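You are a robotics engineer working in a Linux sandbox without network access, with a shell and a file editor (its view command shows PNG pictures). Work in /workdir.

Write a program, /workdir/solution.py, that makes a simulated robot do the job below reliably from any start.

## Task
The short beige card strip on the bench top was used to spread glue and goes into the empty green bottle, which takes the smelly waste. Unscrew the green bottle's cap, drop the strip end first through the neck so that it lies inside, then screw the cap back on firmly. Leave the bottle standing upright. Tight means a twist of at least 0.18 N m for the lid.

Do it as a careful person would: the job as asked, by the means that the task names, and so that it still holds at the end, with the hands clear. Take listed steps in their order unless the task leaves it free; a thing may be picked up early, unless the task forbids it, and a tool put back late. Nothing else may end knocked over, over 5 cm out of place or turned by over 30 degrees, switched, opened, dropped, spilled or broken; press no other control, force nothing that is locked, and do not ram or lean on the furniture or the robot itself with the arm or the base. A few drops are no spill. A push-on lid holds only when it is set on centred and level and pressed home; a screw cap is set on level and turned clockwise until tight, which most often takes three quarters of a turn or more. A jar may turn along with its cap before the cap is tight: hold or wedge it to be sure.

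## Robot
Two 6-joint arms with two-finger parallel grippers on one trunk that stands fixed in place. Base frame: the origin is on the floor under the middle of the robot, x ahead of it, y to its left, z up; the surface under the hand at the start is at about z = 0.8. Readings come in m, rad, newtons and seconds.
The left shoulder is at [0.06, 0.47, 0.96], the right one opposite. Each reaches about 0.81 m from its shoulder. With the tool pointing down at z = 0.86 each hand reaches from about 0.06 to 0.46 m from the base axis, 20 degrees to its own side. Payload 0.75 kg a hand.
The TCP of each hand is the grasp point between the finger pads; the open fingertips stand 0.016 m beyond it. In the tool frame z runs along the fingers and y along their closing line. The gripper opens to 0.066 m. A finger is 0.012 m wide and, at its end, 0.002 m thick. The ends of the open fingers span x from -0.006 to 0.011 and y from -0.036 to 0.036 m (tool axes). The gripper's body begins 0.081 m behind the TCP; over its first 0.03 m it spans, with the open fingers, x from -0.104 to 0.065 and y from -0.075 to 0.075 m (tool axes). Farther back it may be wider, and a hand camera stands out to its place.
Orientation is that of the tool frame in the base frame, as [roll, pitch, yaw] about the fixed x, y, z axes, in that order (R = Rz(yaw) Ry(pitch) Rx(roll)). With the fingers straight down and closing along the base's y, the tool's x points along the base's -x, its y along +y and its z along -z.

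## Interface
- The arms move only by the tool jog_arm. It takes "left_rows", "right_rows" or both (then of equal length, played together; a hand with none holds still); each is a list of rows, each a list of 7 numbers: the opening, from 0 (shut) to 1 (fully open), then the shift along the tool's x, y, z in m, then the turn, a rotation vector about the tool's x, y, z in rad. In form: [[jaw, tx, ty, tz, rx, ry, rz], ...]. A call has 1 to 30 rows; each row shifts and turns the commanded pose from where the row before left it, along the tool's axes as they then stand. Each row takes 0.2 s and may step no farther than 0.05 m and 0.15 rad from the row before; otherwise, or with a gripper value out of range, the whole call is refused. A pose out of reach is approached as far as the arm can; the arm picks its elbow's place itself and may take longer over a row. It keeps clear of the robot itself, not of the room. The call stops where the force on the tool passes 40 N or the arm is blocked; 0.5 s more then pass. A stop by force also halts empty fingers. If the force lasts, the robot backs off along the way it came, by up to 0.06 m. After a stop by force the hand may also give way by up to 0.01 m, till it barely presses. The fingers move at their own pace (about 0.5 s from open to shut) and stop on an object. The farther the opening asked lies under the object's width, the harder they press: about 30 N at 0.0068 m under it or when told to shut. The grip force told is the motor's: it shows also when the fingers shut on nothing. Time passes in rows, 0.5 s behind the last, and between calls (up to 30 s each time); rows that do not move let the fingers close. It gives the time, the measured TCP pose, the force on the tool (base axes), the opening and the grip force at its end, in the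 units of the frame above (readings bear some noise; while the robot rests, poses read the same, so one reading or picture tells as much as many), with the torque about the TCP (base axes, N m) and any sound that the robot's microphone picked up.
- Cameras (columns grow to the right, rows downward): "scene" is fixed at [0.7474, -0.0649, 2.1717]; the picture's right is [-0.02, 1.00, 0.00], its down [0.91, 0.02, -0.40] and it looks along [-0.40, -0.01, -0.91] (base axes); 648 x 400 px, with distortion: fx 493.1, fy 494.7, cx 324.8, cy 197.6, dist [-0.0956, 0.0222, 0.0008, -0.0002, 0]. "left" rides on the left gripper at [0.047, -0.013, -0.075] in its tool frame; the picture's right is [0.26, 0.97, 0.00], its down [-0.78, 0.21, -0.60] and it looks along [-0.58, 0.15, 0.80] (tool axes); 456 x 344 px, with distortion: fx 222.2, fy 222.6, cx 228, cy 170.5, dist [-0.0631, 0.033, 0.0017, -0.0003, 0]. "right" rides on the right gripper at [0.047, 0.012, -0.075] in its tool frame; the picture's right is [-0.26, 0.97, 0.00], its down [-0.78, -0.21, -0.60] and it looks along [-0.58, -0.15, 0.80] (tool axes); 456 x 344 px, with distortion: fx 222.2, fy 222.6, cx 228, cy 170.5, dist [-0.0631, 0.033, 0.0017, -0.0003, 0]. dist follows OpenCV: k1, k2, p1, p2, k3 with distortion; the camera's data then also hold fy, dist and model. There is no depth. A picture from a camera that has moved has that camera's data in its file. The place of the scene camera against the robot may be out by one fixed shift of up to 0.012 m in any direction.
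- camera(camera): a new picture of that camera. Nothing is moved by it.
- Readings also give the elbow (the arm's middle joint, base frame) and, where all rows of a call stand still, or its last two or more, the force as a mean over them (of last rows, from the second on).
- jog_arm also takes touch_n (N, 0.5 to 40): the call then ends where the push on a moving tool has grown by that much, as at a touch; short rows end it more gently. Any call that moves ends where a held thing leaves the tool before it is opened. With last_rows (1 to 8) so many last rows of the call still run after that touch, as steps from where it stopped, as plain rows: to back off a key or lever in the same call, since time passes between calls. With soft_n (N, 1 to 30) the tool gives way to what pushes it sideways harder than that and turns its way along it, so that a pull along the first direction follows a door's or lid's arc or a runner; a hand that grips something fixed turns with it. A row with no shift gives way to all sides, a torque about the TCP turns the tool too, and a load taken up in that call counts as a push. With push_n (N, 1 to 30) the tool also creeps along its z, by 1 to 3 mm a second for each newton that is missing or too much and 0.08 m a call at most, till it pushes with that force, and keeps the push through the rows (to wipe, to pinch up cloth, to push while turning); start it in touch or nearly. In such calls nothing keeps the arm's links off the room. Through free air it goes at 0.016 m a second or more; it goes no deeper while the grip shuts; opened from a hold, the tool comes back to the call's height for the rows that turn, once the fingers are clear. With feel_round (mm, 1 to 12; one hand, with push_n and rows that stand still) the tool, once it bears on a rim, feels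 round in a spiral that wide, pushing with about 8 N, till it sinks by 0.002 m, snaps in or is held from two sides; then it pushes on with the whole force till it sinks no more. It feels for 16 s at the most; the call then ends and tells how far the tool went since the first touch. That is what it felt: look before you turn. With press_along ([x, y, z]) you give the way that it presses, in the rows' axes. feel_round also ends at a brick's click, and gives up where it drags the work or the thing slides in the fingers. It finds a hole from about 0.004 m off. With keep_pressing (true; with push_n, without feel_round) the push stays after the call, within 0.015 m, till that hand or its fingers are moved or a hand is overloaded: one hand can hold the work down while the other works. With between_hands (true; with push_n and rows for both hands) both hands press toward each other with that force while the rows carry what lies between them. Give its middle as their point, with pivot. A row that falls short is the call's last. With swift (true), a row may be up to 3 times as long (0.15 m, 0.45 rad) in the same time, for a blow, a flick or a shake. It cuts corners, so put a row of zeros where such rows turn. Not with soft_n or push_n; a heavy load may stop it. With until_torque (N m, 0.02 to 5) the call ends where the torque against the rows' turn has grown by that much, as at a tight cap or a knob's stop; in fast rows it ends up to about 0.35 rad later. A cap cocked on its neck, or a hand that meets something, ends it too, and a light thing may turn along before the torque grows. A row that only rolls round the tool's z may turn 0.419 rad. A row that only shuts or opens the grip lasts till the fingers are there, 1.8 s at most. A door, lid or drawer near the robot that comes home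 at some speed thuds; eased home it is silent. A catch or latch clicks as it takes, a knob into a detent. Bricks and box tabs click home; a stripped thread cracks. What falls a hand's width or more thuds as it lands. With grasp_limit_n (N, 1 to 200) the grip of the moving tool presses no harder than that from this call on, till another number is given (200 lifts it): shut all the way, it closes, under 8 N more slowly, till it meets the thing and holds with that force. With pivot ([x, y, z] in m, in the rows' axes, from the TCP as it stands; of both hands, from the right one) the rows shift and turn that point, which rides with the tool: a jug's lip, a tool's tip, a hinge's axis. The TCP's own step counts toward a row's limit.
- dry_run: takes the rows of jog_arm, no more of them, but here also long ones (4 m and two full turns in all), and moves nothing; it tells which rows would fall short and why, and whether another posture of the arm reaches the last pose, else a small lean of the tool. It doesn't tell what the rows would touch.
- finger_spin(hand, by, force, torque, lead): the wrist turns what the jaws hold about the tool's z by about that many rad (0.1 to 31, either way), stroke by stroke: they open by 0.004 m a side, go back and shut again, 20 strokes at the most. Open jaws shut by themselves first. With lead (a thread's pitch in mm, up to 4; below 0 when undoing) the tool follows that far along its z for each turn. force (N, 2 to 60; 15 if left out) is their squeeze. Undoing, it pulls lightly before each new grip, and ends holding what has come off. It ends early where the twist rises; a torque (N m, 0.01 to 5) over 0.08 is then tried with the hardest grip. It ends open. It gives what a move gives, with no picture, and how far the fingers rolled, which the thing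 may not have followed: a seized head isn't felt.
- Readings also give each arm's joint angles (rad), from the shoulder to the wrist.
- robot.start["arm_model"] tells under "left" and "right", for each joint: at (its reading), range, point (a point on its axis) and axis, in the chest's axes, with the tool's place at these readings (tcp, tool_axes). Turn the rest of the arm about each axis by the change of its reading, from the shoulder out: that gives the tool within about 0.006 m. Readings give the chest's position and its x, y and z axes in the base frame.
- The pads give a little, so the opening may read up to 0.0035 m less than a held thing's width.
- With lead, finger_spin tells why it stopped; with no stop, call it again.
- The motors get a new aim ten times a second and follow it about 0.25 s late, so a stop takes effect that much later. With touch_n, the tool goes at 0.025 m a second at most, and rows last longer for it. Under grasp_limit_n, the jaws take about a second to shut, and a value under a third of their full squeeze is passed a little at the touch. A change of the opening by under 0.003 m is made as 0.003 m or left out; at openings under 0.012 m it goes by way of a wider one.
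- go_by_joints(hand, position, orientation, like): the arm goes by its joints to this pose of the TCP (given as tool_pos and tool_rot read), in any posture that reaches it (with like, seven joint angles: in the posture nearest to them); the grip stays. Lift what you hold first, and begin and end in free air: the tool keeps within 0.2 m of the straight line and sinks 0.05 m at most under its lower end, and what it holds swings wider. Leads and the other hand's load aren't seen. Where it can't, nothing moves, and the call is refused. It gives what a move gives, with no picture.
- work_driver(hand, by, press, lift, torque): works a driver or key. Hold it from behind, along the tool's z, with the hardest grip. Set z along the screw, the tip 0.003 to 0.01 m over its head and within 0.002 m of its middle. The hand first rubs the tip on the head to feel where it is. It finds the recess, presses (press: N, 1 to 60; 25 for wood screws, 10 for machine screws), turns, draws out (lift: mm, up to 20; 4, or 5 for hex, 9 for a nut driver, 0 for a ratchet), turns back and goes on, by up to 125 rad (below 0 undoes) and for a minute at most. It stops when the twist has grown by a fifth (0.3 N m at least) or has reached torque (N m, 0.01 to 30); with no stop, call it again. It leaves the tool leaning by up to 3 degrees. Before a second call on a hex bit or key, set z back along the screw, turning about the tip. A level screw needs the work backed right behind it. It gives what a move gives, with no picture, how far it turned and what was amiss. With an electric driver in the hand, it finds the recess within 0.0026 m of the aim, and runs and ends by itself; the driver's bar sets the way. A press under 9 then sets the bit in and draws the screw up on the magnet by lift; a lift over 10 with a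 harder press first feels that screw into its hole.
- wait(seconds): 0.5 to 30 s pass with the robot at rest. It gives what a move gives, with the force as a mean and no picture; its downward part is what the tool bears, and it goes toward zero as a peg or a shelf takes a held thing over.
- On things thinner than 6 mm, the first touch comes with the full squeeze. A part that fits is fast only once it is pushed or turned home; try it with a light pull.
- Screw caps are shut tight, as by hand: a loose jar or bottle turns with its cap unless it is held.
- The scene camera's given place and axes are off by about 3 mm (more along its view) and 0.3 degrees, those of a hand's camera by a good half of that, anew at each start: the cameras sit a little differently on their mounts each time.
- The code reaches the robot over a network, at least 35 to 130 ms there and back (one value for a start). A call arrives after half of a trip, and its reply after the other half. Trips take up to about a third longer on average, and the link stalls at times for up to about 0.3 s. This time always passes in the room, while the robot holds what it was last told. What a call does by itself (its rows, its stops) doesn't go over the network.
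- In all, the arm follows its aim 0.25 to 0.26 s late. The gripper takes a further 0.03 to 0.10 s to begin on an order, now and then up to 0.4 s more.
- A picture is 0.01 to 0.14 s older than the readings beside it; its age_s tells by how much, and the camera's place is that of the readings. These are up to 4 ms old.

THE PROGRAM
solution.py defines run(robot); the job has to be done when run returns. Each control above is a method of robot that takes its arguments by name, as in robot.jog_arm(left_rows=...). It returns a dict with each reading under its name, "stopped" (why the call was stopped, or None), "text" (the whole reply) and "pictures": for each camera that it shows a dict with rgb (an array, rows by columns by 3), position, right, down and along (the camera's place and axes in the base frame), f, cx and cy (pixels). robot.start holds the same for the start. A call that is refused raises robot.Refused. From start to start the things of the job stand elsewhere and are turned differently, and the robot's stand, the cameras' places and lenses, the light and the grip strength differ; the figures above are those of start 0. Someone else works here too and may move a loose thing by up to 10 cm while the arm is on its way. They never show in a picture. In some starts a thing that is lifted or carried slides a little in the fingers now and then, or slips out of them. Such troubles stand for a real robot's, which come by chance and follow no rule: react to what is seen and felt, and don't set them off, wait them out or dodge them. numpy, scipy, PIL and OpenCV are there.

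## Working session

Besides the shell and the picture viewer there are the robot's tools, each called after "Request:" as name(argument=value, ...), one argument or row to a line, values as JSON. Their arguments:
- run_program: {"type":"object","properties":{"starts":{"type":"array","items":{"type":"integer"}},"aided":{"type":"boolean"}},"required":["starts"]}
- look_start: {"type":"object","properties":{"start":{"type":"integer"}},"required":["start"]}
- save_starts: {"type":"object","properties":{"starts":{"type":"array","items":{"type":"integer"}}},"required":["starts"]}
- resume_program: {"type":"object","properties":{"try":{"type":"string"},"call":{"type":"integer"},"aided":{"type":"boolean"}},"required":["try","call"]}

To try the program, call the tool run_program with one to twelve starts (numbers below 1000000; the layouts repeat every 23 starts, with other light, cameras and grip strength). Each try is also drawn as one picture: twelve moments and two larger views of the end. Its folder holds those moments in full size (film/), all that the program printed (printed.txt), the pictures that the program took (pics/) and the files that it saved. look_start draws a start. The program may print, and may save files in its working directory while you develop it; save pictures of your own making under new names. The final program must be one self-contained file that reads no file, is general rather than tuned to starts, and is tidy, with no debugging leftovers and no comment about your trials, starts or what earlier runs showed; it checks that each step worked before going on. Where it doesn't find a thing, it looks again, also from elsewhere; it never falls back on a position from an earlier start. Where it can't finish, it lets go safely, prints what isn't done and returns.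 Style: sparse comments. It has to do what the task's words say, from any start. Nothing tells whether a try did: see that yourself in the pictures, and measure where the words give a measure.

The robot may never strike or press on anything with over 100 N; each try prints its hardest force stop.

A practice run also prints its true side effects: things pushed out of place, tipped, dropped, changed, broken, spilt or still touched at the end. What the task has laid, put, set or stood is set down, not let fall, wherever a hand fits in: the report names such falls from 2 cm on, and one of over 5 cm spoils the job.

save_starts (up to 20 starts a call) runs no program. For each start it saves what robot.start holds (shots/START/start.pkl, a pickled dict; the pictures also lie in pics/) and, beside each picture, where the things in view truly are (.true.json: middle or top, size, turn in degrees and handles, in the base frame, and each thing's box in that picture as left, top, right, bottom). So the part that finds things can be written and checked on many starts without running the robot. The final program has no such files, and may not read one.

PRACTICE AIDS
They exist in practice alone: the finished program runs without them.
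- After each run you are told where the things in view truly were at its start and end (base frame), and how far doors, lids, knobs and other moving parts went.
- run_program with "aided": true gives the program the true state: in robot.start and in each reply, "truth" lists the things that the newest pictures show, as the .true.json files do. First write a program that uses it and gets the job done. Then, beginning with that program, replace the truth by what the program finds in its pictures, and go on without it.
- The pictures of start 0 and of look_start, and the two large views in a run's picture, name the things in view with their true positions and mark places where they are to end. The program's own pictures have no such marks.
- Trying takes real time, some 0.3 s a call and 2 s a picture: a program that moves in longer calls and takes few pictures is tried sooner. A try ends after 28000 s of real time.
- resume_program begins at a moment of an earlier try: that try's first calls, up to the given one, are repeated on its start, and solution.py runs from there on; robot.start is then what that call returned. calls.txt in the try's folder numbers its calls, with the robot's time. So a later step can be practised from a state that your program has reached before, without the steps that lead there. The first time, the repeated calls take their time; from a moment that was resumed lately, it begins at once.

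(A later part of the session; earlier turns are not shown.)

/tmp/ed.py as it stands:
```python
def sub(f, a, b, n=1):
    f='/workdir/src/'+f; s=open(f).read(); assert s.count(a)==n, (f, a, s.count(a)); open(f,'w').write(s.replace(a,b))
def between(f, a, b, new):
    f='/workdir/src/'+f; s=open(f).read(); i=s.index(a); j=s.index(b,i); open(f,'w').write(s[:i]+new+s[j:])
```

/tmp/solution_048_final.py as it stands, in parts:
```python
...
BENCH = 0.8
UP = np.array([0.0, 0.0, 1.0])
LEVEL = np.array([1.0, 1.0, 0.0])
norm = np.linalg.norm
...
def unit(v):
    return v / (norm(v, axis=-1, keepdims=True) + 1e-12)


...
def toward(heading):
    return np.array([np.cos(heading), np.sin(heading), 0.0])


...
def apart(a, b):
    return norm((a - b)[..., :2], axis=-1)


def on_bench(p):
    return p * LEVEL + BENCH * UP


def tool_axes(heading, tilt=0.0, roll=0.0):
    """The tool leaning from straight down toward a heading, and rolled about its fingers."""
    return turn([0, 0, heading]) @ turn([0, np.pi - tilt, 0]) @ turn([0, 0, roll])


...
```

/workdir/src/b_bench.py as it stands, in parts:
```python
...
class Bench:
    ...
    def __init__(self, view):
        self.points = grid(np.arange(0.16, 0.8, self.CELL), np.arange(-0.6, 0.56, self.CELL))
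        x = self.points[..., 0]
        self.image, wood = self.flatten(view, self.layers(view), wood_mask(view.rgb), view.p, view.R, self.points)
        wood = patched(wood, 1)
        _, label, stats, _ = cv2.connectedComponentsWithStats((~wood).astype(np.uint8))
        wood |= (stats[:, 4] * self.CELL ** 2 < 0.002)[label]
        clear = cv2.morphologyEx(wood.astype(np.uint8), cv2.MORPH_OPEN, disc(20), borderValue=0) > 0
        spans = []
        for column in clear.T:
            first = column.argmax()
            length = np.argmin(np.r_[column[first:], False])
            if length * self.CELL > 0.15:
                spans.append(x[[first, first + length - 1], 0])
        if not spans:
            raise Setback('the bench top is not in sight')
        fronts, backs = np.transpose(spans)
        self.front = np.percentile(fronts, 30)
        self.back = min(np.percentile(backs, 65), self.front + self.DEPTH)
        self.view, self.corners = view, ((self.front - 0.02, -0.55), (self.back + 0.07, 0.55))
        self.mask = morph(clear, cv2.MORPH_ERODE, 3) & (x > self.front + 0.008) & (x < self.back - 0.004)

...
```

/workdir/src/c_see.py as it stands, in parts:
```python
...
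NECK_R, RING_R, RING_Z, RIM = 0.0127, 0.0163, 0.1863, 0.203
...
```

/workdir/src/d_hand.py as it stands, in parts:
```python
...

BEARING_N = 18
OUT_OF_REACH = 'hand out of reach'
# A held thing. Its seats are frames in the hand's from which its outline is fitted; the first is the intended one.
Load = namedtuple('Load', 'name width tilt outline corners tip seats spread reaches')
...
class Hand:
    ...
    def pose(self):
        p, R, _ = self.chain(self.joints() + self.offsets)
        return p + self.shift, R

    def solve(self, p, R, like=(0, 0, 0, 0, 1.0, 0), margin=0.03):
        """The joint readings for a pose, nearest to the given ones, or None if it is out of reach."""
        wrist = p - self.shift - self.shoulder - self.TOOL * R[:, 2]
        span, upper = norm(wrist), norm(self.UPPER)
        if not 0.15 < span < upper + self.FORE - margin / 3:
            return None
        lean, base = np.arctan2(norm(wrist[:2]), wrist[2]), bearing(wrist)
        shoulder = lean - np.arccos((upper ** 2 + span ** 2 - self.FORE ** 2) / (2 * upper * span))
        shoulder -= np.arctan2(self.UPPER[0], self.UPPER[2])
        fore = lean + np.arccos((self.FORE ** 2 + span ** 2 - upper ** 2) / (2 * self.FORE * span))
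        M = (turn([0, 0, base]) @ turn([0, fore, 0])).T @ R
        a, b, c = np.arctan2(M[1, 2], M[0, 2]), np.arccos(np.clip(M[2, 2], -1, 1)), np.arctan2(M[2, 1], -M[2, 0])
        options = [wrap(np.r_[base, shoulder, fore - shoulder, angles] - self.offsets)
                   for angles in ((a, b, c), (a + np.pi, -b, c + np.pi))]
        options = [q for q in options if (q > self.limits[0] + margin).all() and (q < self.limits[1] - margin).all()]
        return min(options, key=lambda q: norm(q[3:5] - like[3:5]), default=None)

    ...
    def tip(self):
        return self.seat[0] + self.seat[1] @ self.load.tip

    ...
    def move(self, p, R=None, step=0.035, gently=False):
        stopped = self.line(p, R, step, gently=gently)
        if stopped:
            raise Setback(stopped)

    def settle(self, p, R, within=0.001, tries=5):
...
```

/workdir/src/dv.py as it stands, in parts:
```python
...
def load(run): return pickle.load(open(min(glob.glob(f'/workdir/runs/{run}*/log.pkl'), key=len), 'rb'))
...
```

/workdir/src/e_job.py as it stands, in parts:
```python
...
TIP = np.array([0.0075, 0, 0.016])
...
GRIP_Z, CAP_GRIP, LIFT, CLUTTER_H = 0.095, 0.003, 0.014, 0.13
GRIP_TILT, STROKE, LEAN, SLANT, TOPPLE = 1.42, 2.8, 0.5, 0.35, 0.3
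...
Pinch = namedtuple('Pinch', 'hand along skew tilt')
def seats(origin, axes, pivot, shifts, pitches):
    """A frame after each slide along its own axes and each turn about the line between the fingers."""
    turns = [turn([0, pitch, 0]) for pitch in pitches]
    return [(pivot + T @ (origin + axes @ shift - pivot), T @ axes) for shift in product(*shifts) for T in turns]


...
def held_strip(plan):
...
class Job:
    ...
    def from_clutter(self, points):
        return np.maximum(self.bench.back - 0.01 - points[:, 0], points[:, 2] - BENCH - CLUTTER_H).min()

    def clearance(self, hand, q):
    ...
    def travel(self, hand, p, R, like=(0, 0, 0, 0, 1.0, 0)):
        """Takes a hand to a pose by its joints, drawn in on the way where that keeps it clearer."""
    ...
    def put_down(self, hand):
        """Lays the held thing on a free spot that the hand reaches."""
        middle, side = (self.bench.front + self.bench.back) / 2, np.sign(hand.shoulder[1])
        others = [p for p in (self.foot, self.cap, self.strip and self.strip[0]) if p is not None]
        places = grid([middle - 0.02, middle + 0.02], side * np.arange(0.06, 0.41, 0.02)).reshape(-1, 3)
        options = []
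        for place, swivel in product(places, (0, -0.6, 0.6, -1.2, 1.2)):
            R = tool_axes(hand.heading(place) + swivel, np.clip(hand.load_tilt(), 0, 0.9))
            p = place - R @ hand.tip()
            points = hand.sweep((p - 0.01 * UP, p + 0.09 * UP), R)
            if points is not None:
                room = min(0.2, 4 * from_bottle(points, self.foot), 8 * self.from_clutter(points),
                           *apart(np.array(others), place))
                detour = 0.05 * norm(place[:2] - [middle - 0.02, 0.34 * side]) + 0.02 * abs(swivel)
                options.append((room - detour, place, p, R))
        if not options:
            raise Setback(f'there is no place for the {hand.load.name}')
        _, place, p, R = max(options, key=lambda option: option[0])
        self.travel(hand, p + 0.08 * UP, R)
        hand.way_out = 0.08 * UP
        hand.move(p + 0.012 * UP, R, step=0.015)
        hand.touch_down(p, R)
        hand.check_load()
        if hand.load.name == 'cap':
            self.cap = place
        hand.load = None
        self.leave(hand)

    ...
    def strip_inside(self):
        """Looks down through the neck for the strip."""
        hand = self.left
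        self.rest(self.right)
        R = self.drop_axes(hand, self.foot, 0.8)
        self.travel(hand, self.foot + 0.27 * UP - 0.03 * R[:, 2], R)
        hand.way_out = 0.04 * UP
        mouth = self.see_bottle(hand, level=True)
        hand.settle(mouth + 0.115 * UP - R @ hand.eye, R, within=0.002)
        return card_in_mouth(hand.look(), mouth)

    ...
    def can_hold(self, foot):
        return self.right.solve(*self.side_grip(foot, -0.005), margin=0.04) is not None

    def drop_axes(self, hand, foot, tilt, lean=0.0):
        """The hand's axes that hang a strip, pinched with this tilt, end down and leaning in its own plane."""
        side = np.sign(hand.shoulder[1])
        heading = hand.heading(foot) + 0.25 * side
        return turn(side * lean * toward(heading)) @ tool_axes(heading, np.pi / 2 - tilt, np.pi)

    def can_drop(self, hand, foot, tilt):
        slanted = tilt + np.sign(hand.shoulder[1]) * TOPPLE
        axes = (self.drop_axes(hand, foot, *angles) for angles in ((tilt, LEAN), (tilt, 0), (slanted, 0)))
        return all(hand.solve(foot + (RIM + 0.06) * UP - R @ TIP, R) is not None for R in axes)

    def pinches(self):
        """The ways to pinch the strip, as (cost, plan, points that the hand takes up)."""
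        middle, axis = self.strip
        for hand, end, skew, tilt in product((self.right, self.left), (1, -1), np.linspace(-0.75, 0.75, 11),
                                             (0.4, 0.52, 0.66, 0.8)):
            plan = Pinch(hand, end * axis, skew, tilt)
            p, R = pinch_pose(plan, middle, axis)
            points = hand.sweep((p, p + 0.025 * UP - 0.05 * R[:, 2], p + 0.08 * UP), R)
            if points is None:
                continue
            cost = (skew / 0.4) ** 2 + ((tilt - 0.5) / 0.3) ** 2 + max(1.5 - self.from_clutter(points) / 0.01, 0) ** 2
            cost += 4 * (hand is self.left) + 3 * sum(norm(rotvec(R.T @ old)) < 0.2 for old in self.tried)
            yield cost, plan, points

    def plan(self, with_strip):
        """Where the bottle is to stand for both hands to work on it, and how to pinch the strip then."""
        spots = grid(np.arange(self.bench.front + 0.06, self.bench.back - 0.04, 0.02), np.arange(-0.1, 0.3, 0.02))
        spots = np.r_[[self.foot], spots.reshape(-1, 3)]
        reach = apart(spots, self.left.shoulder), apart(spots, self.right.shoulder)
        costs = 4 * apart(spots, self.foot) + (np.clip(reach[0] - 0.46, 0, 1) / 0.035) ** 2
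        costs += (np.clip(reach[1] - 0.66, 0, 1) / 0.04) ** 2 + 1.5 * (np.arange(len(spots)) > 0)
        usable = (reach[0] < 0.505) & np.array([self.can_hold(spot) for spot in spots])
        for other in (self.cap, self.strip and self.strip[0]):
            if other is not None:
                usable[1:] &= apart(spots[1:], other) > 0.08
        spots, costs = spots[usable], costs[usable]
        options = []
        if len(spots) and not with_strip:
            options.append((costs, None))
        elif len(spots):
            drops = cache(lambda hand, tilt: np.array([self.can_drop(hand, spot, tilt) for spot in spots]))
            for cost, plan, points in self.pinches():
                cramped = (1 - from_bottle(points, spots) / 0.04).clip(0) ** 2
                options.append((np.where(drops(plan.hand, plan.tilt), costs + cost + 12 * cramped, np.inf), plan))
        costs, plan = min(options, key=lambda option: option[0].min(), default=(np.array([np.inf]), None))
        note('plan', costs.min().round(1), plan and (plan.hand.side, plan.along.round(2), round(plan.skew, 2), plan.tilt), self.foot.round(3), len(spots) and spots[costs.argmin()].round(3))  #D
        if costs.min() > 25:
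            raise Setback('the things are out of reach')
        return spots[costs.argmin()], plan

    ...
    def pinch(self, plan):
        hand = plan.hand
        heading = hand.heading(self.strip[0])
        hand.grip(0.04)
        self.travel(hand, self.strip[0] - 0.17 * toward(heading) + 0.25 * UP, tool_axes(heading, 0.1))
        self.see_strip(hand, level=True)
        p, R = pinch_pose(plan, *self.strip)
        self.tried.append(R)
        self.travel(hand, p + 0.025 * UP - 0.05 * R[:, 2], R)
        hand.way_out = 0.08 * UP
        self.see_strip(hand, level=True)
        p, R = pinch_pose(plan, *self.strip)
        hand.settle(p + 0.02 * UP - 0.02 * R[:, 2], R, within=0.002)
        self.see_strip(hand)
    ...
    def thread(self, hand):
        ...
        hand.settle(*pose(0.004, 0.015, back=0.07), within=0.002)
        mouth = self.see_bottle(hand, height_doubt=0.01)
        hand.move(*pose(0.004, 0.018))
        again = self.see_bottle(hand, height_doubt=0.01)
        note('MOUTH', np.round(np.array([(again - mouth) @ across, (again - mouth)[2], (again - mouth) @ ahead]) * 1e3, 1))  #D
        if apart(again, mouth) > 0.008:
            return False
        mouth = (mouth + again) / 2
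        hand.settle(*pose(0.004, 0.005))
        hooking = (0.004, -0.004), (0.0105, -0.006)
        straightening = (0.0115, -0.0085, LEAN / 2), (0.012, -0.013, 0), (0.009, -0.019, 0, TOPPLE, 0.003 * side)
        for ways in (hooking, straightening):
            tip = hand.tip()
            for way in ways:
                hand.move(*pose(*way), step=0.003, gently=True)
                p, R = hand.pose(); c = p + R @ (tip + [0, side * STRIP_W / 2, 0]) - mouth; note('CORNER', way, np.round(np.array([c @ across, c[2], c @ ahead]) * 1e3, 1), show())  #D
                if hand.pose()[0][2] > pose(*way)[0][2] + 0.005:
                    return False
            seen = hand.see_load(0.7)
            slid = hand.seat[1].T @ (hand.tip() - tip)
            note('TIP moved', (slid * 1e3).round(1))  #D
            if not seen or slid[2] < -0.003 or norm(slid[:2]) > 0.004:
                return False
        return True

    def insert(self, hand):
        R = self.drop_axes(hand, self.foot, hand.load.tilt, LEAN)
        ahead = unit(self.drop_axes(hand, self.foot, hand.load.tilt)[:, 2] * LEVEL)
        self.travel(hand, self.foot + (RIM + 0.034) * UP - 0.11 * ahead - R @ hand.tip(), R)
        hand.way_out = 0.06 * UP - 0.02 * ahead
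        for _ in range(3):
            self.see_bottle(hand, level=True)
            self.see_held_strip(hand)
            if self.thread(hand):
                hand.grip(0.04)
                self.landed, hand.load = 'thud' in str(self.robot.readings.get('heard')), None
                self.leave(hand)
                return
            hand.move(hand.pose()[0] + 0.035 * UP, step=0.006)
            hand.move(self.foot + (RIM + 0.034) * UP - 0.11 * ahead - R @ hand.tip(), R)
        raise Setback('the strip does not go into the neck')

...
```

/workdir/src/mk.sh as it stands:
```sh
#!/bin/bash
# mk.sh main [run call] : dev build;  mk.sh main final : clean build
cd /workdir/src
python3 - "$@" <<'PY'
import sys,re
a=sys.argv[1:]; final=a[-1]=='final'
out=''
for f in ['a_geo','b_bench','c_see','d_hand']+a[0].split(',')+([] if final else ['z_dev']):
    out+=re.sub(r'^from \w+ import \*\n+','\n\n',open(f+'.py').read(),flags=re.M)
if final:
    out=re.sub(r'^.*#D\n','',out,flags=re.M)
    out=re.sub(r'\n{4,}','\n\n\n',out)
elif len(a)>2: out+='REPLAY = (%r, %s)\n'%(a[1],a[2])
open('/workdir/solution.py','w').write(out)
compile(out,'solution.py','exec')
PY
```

View /tmp/m.png

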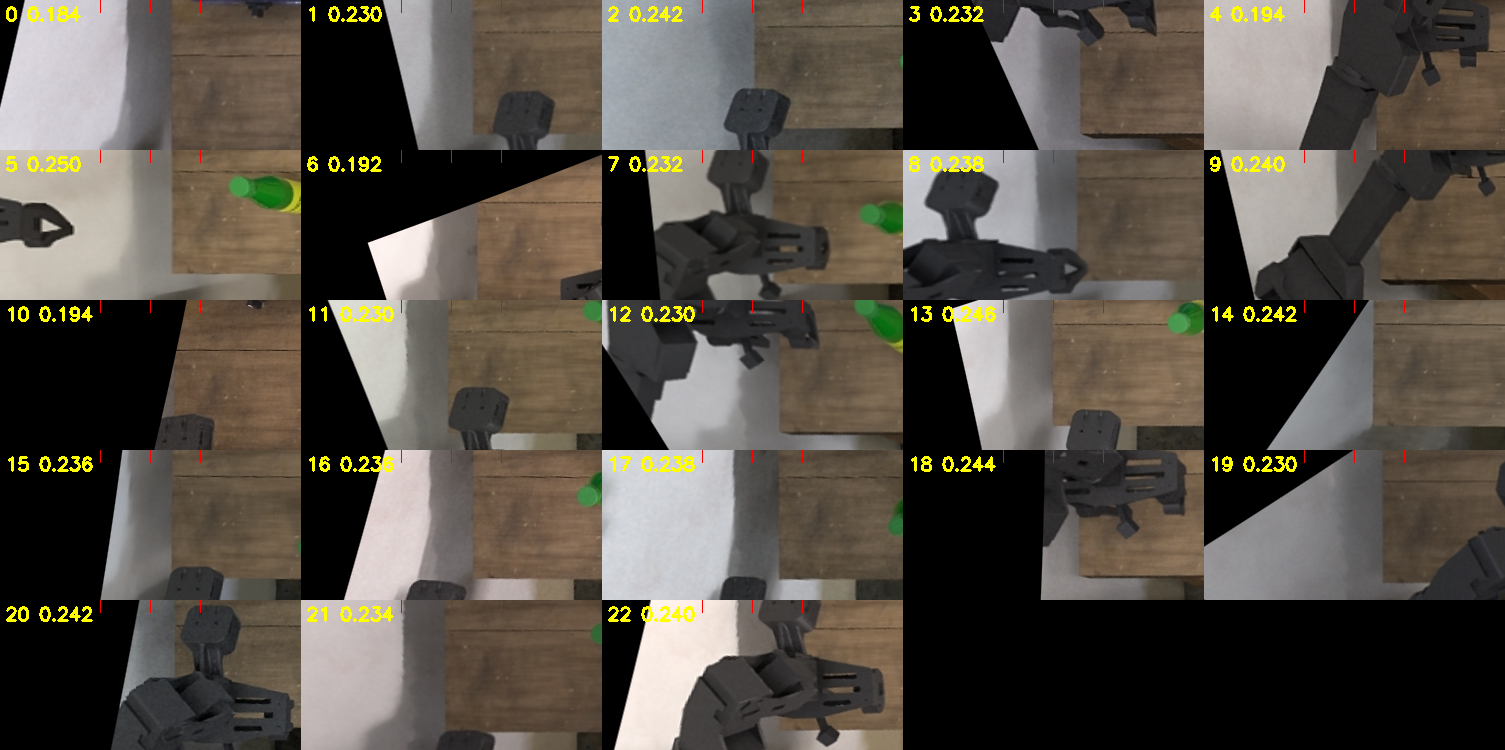

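```bash
cd /workdir && cat /tmp/t40.py; cat > /tmp/t58.py <<'E'
import sys; sys.path.insert(0,'/workdir/src')
from dv import *
from e_job import *
class Fake:
    Refused=KeyError
    start=pickle.load(open('/workdir/shots/7/start.pkl','rb'))
job=Job(Fake); h=job.left; eye=np.array([0.047,-0.013,-0.075])
def out(p,R):
    q=h.solve(p,R,margin=0)
    return np.nan if q is None else 0.3*np.sin(q[1])*np.sin(q[0])
for hd in (-0.7,-1.1):
  for d in (0.32,0.36,0.40,0.43,0.46,0.49):
    foot=on_bench(h.shoulder)+d*toward(hd); r=[]
    for t in (0.8,1.1):
        R=job.drop_axes(h,foot,t); r+=[out(foot+0.27*UP-0.03*R[:,2],R),out(foot+(RIM+0.115)*UP-R@eye,R)]
    for t in (0.4,0.8):
        R=job.drop_axes(h,foot,t,LEAN); ahead=unit(job.drop_axes(h,foot,t)[:,2]*LEVEL); L=held_strip(Pinch(h,0,0,t)); tip=L.seats[0][0]+L.seats[0][1]@L.tip
        sight=R@(tip-eye)
        r+=[out(foot+(RIM+0.034)*UP-0.11*ahead-R@tip,R),out(foot+0.13*UP+sight*(RIM-0.11)/sight[2]-R@tip,R),out(foot+RIM*UP-R@tip,R)]
    print(hd,d,np.round(r,3))
E
python3 /tmp/t58.py; grep -h "^plan" runs/048*/out.txt runs/057*/out.txt | grep -v None | sed 's/array([^)]*)//; s/np.float64//' | cut -c1-100
```

```text
import sys,time; sys.path.insert(0,'/workdir/src')
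from dv import *
from e_job import *
import builtins
last=[]
builtins.note=lambda *a: last.append(a)
class F: pass
rng=np.random.default_rng(int(sys.argv[1])); costs=[]
for i in range(int(sys.argv[1]),23,2):
    f=F(); f.start=s=pickle.load(open(f'/workdir/shots/{i}/start.pkl','rb')); v=View(s['pictures']['scene']); J=Job(f); J.bench=B=Bench(v)
    if i==7: B.back=0.53
    T={t['name']:t for t in json.load(open(f'/workdir/shots/{i}/pics/000_scene.true.json'))['things']}
    J.foot=on_bench(np.array(T['thinner bottle']['centre'])); st=T['card strip']; p0=on_bench(np.array(st['centre'])); J.strip=p0,toward(np.radians(st['yaw']))
    J.foot=J.plan(True)[0]; J.cap=np.array([(B.front+B.back)/2-0.02,0.34,0.8]); n=0
    while n<16:
        p=p0+rng.uniform(0.05,0.1)*toward(rng.uniform(0,6.3)); a=toward(np.radians(st['yaw']+rng.uniform(-20,20)))
        if not B.front+0.03<p[0]<B.back+0.01 or apart(p,J.foot)<0.06: continue
        n+=1; J.strip=p,a
        try: J.plan(True)
        except Setback: print(i,'FAIL',round(B.front,3),round(B.back,3),p.round(3),round(np.degrees(bearing(a))),last[-1][1:],flush=True)
        costs.append(last[-1][1])
print(np.percentile(costs,[50,80,90,95,99]),len(costs))
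-0.7 0.32 [0.144 0.103 0.096 0.091 0.177 0.143 0.136 0.168 0.1   0.106]
-0.7 0.36 [0.111 0.071 0.069 0.061 0.178 0.121 0.098 0.149 0.07  0.072]
-0.7 0.4 [0.081 0.041 0.041 0.032 0.158 0.092 0.063 0.122 0.039 0.039]
-0.7 0.43 [0.058 0.02  0.02  0.011 0.135 0.068 0.038 0.099 0.015 0.015]
-0.7 0.46 [ 0.037 -0.001 -0.001 -0.01   0.11   0.045  0.015  0.075 -0.008 -0.008]
-0.7 0.49 [ 0.015 -0.022 -0.022 -0.031  0.084  0.021 -0.007  0.051 -0.032 -0.031]
-1.1 0.32 [0.173 0.127 0.124 0.114 0.129 0.122 0.138 0.142 0.096 0.11 ]
-1.1 0.36 [0.138 0.089 0.089 0.077 0.151 0.111 0.104 0.137 0.07  0.077]
-1.1 0.4 [0.101 0.052 0.054 0.041 0.146 0.089 0.069 0.118 0.04  0.043]
-1.1 0.43 [0.074 0.025 0.027 0.014 0.131 0.068 0.043 0.099 0.016 0.017]
-1.1 0.46 [ 0.047 -0.002 -0.001 -0.013  0.111  0.046  0.017  0.077 -0.009 -0.01 ]
-1.1 0.49 [ 0.02  -0.028 -0.029 -0.04   0.088  0.022 -0.008  0.053 -0.035 -0.036]
plan 2.8 ('right', , (0.15), 0.66) [0.481 0.309 0.8  ] [0.364 0.12  0.8  ]
plan 0.3 ('right', , (0.0), 0.52) [0.364 0.121 0.8  ] [0.364 0.121 0.8  ]
plan 2.0 ('right', , (0.0), 0.52) [0.456 0.053 0.8  ] [0.36 0.12 0.8 ]
plan 0.0 ('right', , (0.0), 0.52) [0.361 0.121 0.8  ] [0.361 0.121 0.8  ]
plan 3.0 ('right', , (-0.3), 0.66) [0.362 0.221 0.8  ] [0.322 0.14  0.8  ]
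plan 1.2 ('right', , (-0.3), 0.66) [0.327 0.144 0.8  ] [0.327 0.144 0.8  ]
plan 2.1 ('right', , (0.0), 0.52) [0.442 0.256 0.8  ] [0.362 0.12  0.8  ]
plan 0.0 ('right', , (0.0), 0.52) [0.366 0.12  0.8  ] [0.366 0.12  0.8  ]
plan 4.6 ('right', , (-0.45), 0.66) [0.416 0.269 0.8  ] [0.326 0.14  0.8  ]
plan 2.6 ('right', , (-0.45), 0.66) [0.33  0.143 0.8  ] [0.33  0.143 0.8  ]
plan 0.5 ('right', , (-0.15), 0.52) [0.341 0.148 0.8  ] [0.341 0.148 0.8  ]
plan 6.0 ('right', , (-0.75), 0.66) [0.388 0.128 0.8  ] [0.388 0.128 0.8  ]
plan 6.2 ('right', , (-0.75), 0.66) [0.392 0.122 0.8  ] [0.392 0.122 0.8  ]
plan 3.4 ('right', , (-0.6), 0.66) [0.388 0.13  0.8  ] [0.388 0.13  0.8  ]
plan 0.8 ('right', , (0.0), 0.66) [0.388 0.13  0.8  ] [0.388 0.13  0.8  ]
plan 1.8 ('right', , (0.0), 0.52) [0.415 0.102 0.8  ] [0.354 0.12  0.8  ]
plan 0.0 ('right', , (0.0), 0.52) [0.354 0.125 0.8  ] [0.354 0.125 0.8  ]
plan 0.2 ('right', , (0.0), 0.4) [0.348 0.132 0.8  ] [0.348 0.132 0.8  ]
plan 3.1 ('right', , (0.3), 0.66) [0.489 0.147 0.8  ] [0.348 0.12  0.8  ]
plan 1.2 ('right', , (0.3), 0.66) [0.351 0.12  0.8  ] [0.351 0.12  0.8  ]
plan 6.3 ('left', , (0.0), 0.52) [0.448 0.219 0.8  ] [0.296 0.08  0.8  ]
plan 4.0 ('left', , (0.0), 0.52) [0.294 0.078 0.8  ] [0.294 0.078 0.8  ]
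plan 2.1 ('right', , (0.0), 0.52) [0.479 0.123 0.8  ] [0.326 0.14  0.8  ]
plan 0.0 ('right', , (0.0), 0.52) [0.326 0.141 0.8  ] [0.326 0.141 0.8  ]
plan 0.4 ('right', , (-0.15), 0.52) [0.332 0.15  0.8  ] [0.332 0.15  0.8  ]
plan 2.4 ('right', , (0.15), 0.52) [0.35  0.162 0.8  ] [0.242 0.16  0.8  ]
plan 0.4 ('right', , (0.15), 0.52) [0.242 0.163 0.8  ] [0.242 0.163 0.8  ]
plan 2.8 ('right', , (-0.3), 0.66) [0.354 0.222 0.8  ] [0.32 0.14 0.8 ]
plan 0.9 ('right', , (-0.3), 0.66) [0.322 0.142 0.8  ] [0.322 0.142 0.8  ]
plan 4.5 ('right', , (0.6), 0.52) [0.469 0.131 0.8  ] [0.358 0.12  0.8  ]
plan 1.6 ('right', , (0.45), 0.52) [0.355 0.129 0.8  ] [0.355 0.129 0.8  ]
plan 0.5 ('right', , (0.15), 0.52) [0.353 0.138 0.8  ] [0.353 0.138 0.8  ]
plan 2.0 ('right', , (0.0), 0.52) [0.383 0.195 0.8  ] [0.304 0.16  0.8  ]
plan 0.3 ('right', , (0.0), 0.52) [0.303 0.167 0.8  ] [0.303 0.167 0.8  ]
plan 0.7 ('right', , (-0.3), 0.52) [0.286 0.167 0.8  ] [0.286 0.167 0.8  ]
plan 0.2 ('right', , (0.15), 0.52) [0.319 0.098 0.8  ] [0.319 0.098 0.8  ]
plan 0.5 ('right', , (0.15), 0.52) [0.316 0.095 0.8  ] [0.316 0.095 0.8  ]
plan 0.4 ('right', , (-0.15), 0.52) [0.262 0.178 0.8  ] [0.262 0.178 0.8  ]
plan 0.3 ('right', , (-0.15), 0.52) [0.251 0.176 0.8  ] [0.251 0.176 0.8  ]
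plan 3.0 ('right', , (0.0), 0.66) [0.396 0.289 0.8  ] [0.3  0.18 0.8 ]
plan 1.1 ('right', , (0.0), 0.66) [0.299 0.183 0.8  ] [0.299 0.183 0.8  ]
plan 1.3 ('right', , (0.0), 0.4) [0.309 0.189 0.8  ] [0.309 0.189 0.8  ]
plan 1.4 ('right', , (0.15), 0.52) [0.309 0.189 0.8  ] [0.309 0.189 0.8  ]
plan 1.5 ('right', , (0.15), 0.4) [0.309 0.189 0.8  ] [0.309 0.189 0.8  ]
plan 7.2 ('right', , (0.6), 0.8) [0.315 0.038 0.8  ] [0.25 0.14 0.8 ]
plan 5.4 ('right', , (0.6), 0.8) [0.254 0.14  0.8  ] [0.254 0.14  0.8  ]
plan 0.4 ('right', , (0.15), 0.66) [0.265 0.146 0.8  ] [0.265 0.146 0.8  ]
plan 2.1 ('right', , (0.0), 0.52) [0.377 0.273 0.8  ] [0.328 0.14  0.8  ]
plan 0.1 ('right', , (0.0), 0.52) [0.33  0.143 0.8  ] [0.33  0.143 0.8  ]
plan 8.3 ('left', , (0.45), 0.52) [0.362 0.16  0.8  ] [0.3  0.08 0.8 ]
plan 6.0 ('left', , (0.3), 0.66) [0.303 0.083 0.8  ] [0.303 0.083 0.8  ]
plan 2.1 ('right', , (0.0), 0.52) [0.394 0.093 0.8  ] [0.294 0.16  0.8  ]
plan 0.2 ('right', , (0.0), 0.52) [0.297 0.164 0.8  ] [0.297 0.164 0.8  ]
plan 0.8 ('right', , (0.15), 0.66) [0.285 0.175 0.8  ] [0.285 0.175 0.8  ]
plan 0.9 ('right', , (-0.15), 0.66) [0.364 0.095 0.8  ] [0.364 0.095 0.8  ]
plan 1.0 ('right', , (-0.15), 0.66) [0.362 0.09  0.8  ] [0.362 0.09  0.8  ]
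plan 2.2 ('right', , (0.0), 0.52) [0.488 0.237 0.8  ] [0.35 0.12 0.8 ]
plan 0.0 ('right', , (0.0), 0.52) [0.346 0.121 0.8  ] [0.346 0.121 0.8  ]
plan 4.3 ('left', , (0.0), 0.66) [0.335 0.125 0.8  ] [0.335 0.125 0.8  ]
plan 6.3 ('left', , (0.0), 0.52) [0.458 0.212 0.8  ] [0.298 0.08  0.8  ]
plan 4.0 ('left', , (0.0), 0.52) [0.297 0.084 0.8  ] [0.297 0.084 0.8  ]
plan 4.3 ('left', , (0.0), 0.52) [0.295 0.096 0.8  ] [0.295 0.096 0.8  ]
```

```bash
cd /workdir/src && cat > /tmp/e63.py <<'E'
import sys; sys.path.insert(0,'/tmp')
from ed import *
sub('d_hand.py',"BEARING_N = 18\n","BEARING_N = 18\nLEFTMOST = 0.58  # A wall stands beyond the bench's left end.\n")
sub('d_hand.py',"""        shoulder -= np.arctan2(self.UPPER[0], self.UPPER[2])
""","""        shoulder -= np.arctan2(self.UPPER[0], self.UPPER[2])
        if self.shoulder[1] + self.UPPER[2] * np.sin(shoulder) * np.sin(base) > LEFTMOST - margin / 2:
            return None
""")
sub('e_job.py',"""        return np.maximum(self.bench.back - 0.01 - points[:, 0], points[:, 2] - BENCH - CLUTTER_H).min()
""","""        x, y, z = points.T
        return min(np.maximum(self.bench.back - 0.01 - x, z - BENCH - CLUTTER_H).min(), LEFTMOST - y.max())
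""")
sub('e_job.py',"""        self.travel(hand, self.strip[0] - 0.17 * toward(heading) + 0.25 * UP, tool_axes(heading, 0.1))
""","""        back = min(0.17, apart(self.strip[0], hand.shoulder) - 0.29)
        self.travel(hand, self.strip[0] - back * toward(heading) + 0.25 * UP, tool_axes(heading, 0.1))
""")
sub('e_job.py',"self.travel(hand, self.foot + 0.27 * UP - 0.03 * R[:, 2], R)","self.travel(hand, self.foot + 0.295 * UP, R)")
between('e_job.py',"    def can_drop(","    def pinches(",'''    def can_drop(self, hand, foot, tilt):
        slanted, over = tilt + np.sign(hand.shoulder[1]) * TOPPLE, foot + (RIM + 0.06) * UP
        leaning, upright, last = (self.drop_axes(hand, foot, *turns) for turns in ((tilt, LEAN), (tilt,), (slanted,)))
        before = over - 0.07 * unit(upright[:, 2] * LEVEL)
        poses = (before, leaning), (over, leaning), (over, upright), (over, last)
        return all(hand.solve(p - R @ TIP, R) is not None for p, R in poses)

''')
sub('e_job.py',"""        usable = (reach[0] < 0.505) & np.array([self.can_hold(spot) for spot in spots])
""","""        costs += with_strip * ((spots[:, 0] - self.bench.middle) / 0.06) ** 2
        usable = (reach[0] > 0.37) & (reach[0] < 0.505) & np.array([self.can_hold(spot) for spot in spots])
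""")
sub('e_job.py',"middle, side = (self.bench.front + self.bench.back) / 2, np.sign","middle, side = self.bench.middle, np.sign")
sub('b_bench.py',"        self.view, self.corners =","        self.middle = (self.front + self.back) / 2\n        self.view, self.corners =")
sub('e_job.py',"""        self.travel(hand, self.foot + (RIM + 0.034) * UP - 0.11 * ahead - R @ hand.tip(), R)
""","""        before = self.foot + (RIM + 0.034) * UP - (0.11 if hand is self.right else 0.07) * ahead
        self.travel(hand, before - R @ hand.tip(), R)
""")
sub('e_job.py',"hand.move(self.foot + (RIM + 0.034) * UP - 0.11 * ahead - R @ hand.tip(), R)","hand.move(before - R @ hand.tip(), R)")
sub('e_job.py',"""        hand.settle(*pose(0.004, 0.005))
        hooking = (0.004, -0.004), (0.0105, -0.006)
        straightening = (0.0115, -0.0085, LEAN / 2),""","""        hand.settle(*pose(0.003, 0.011))
        hooking = (0.005, 0.003), (0.006, -0.0035), (0.0105, -0.0055)
        straightening = (0.0115, -0.008, LEAN / 2),""")
sub('e_job.py',"for ways in (hooking, straightening):","for ways, give in ((hooking, 0.003), (straightening, 0.007)):")
sub('e_job.py',"slid[2] < -0.003 or norm(slid[:2]) > 0.004","slid[2] < -give or norm(slid[:2]) > give + 0.001")
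E
python3 /tmp/e63.py; ./mk.sh e_job; sed -i 's/if i==7: B.back=0.53/if i==7: B.back=0.53; B.middle=(B.front+B.back)\/2/' /tmp/t40.py; (python3 /tmp/t40.py 0 & python3 /tmp/t40.py 1; wait) 2>&1 | cut -c1-200
```

```text
1 FAIL 0.23 0.52 [0.528 0.001 0.8  ] 119 (np.float64(32.3), ('left', array([ 0.49, -0.87, -0.  ]), np.float64(0.75), 0.66), array([0.37, 0.12, 0.8 ]), array([0.37, 0.16, 0.8 ]))
8 FAIL 0.238 0.528 [0.523 0.036 0.8  ] 94 (np.float64(25.6), ('right', array([-0.06,  1.  ,  0.  ]), np.float64(-0.75), 0.66), array([0.318, 0.08 , 0.8  ]), array([0.318, 0.08 , 0.8  ]))
21 FAIL 0.234 0.524 [0.528 0.079 0.8  ] 113 (np.float64(28.6), ('left', array([ 0.4 , -0.92, -0.  ]), np.float64(0.75), 0.66), array([0.314, 0.08 , 0.8  ]), array([0.314, 0.08 , 0.8  ]))
[ 1.1    5.3    7.65  15.525 21.4  ] 176
[ 1.1    6.56  11.    13.235 24.445] 192
```

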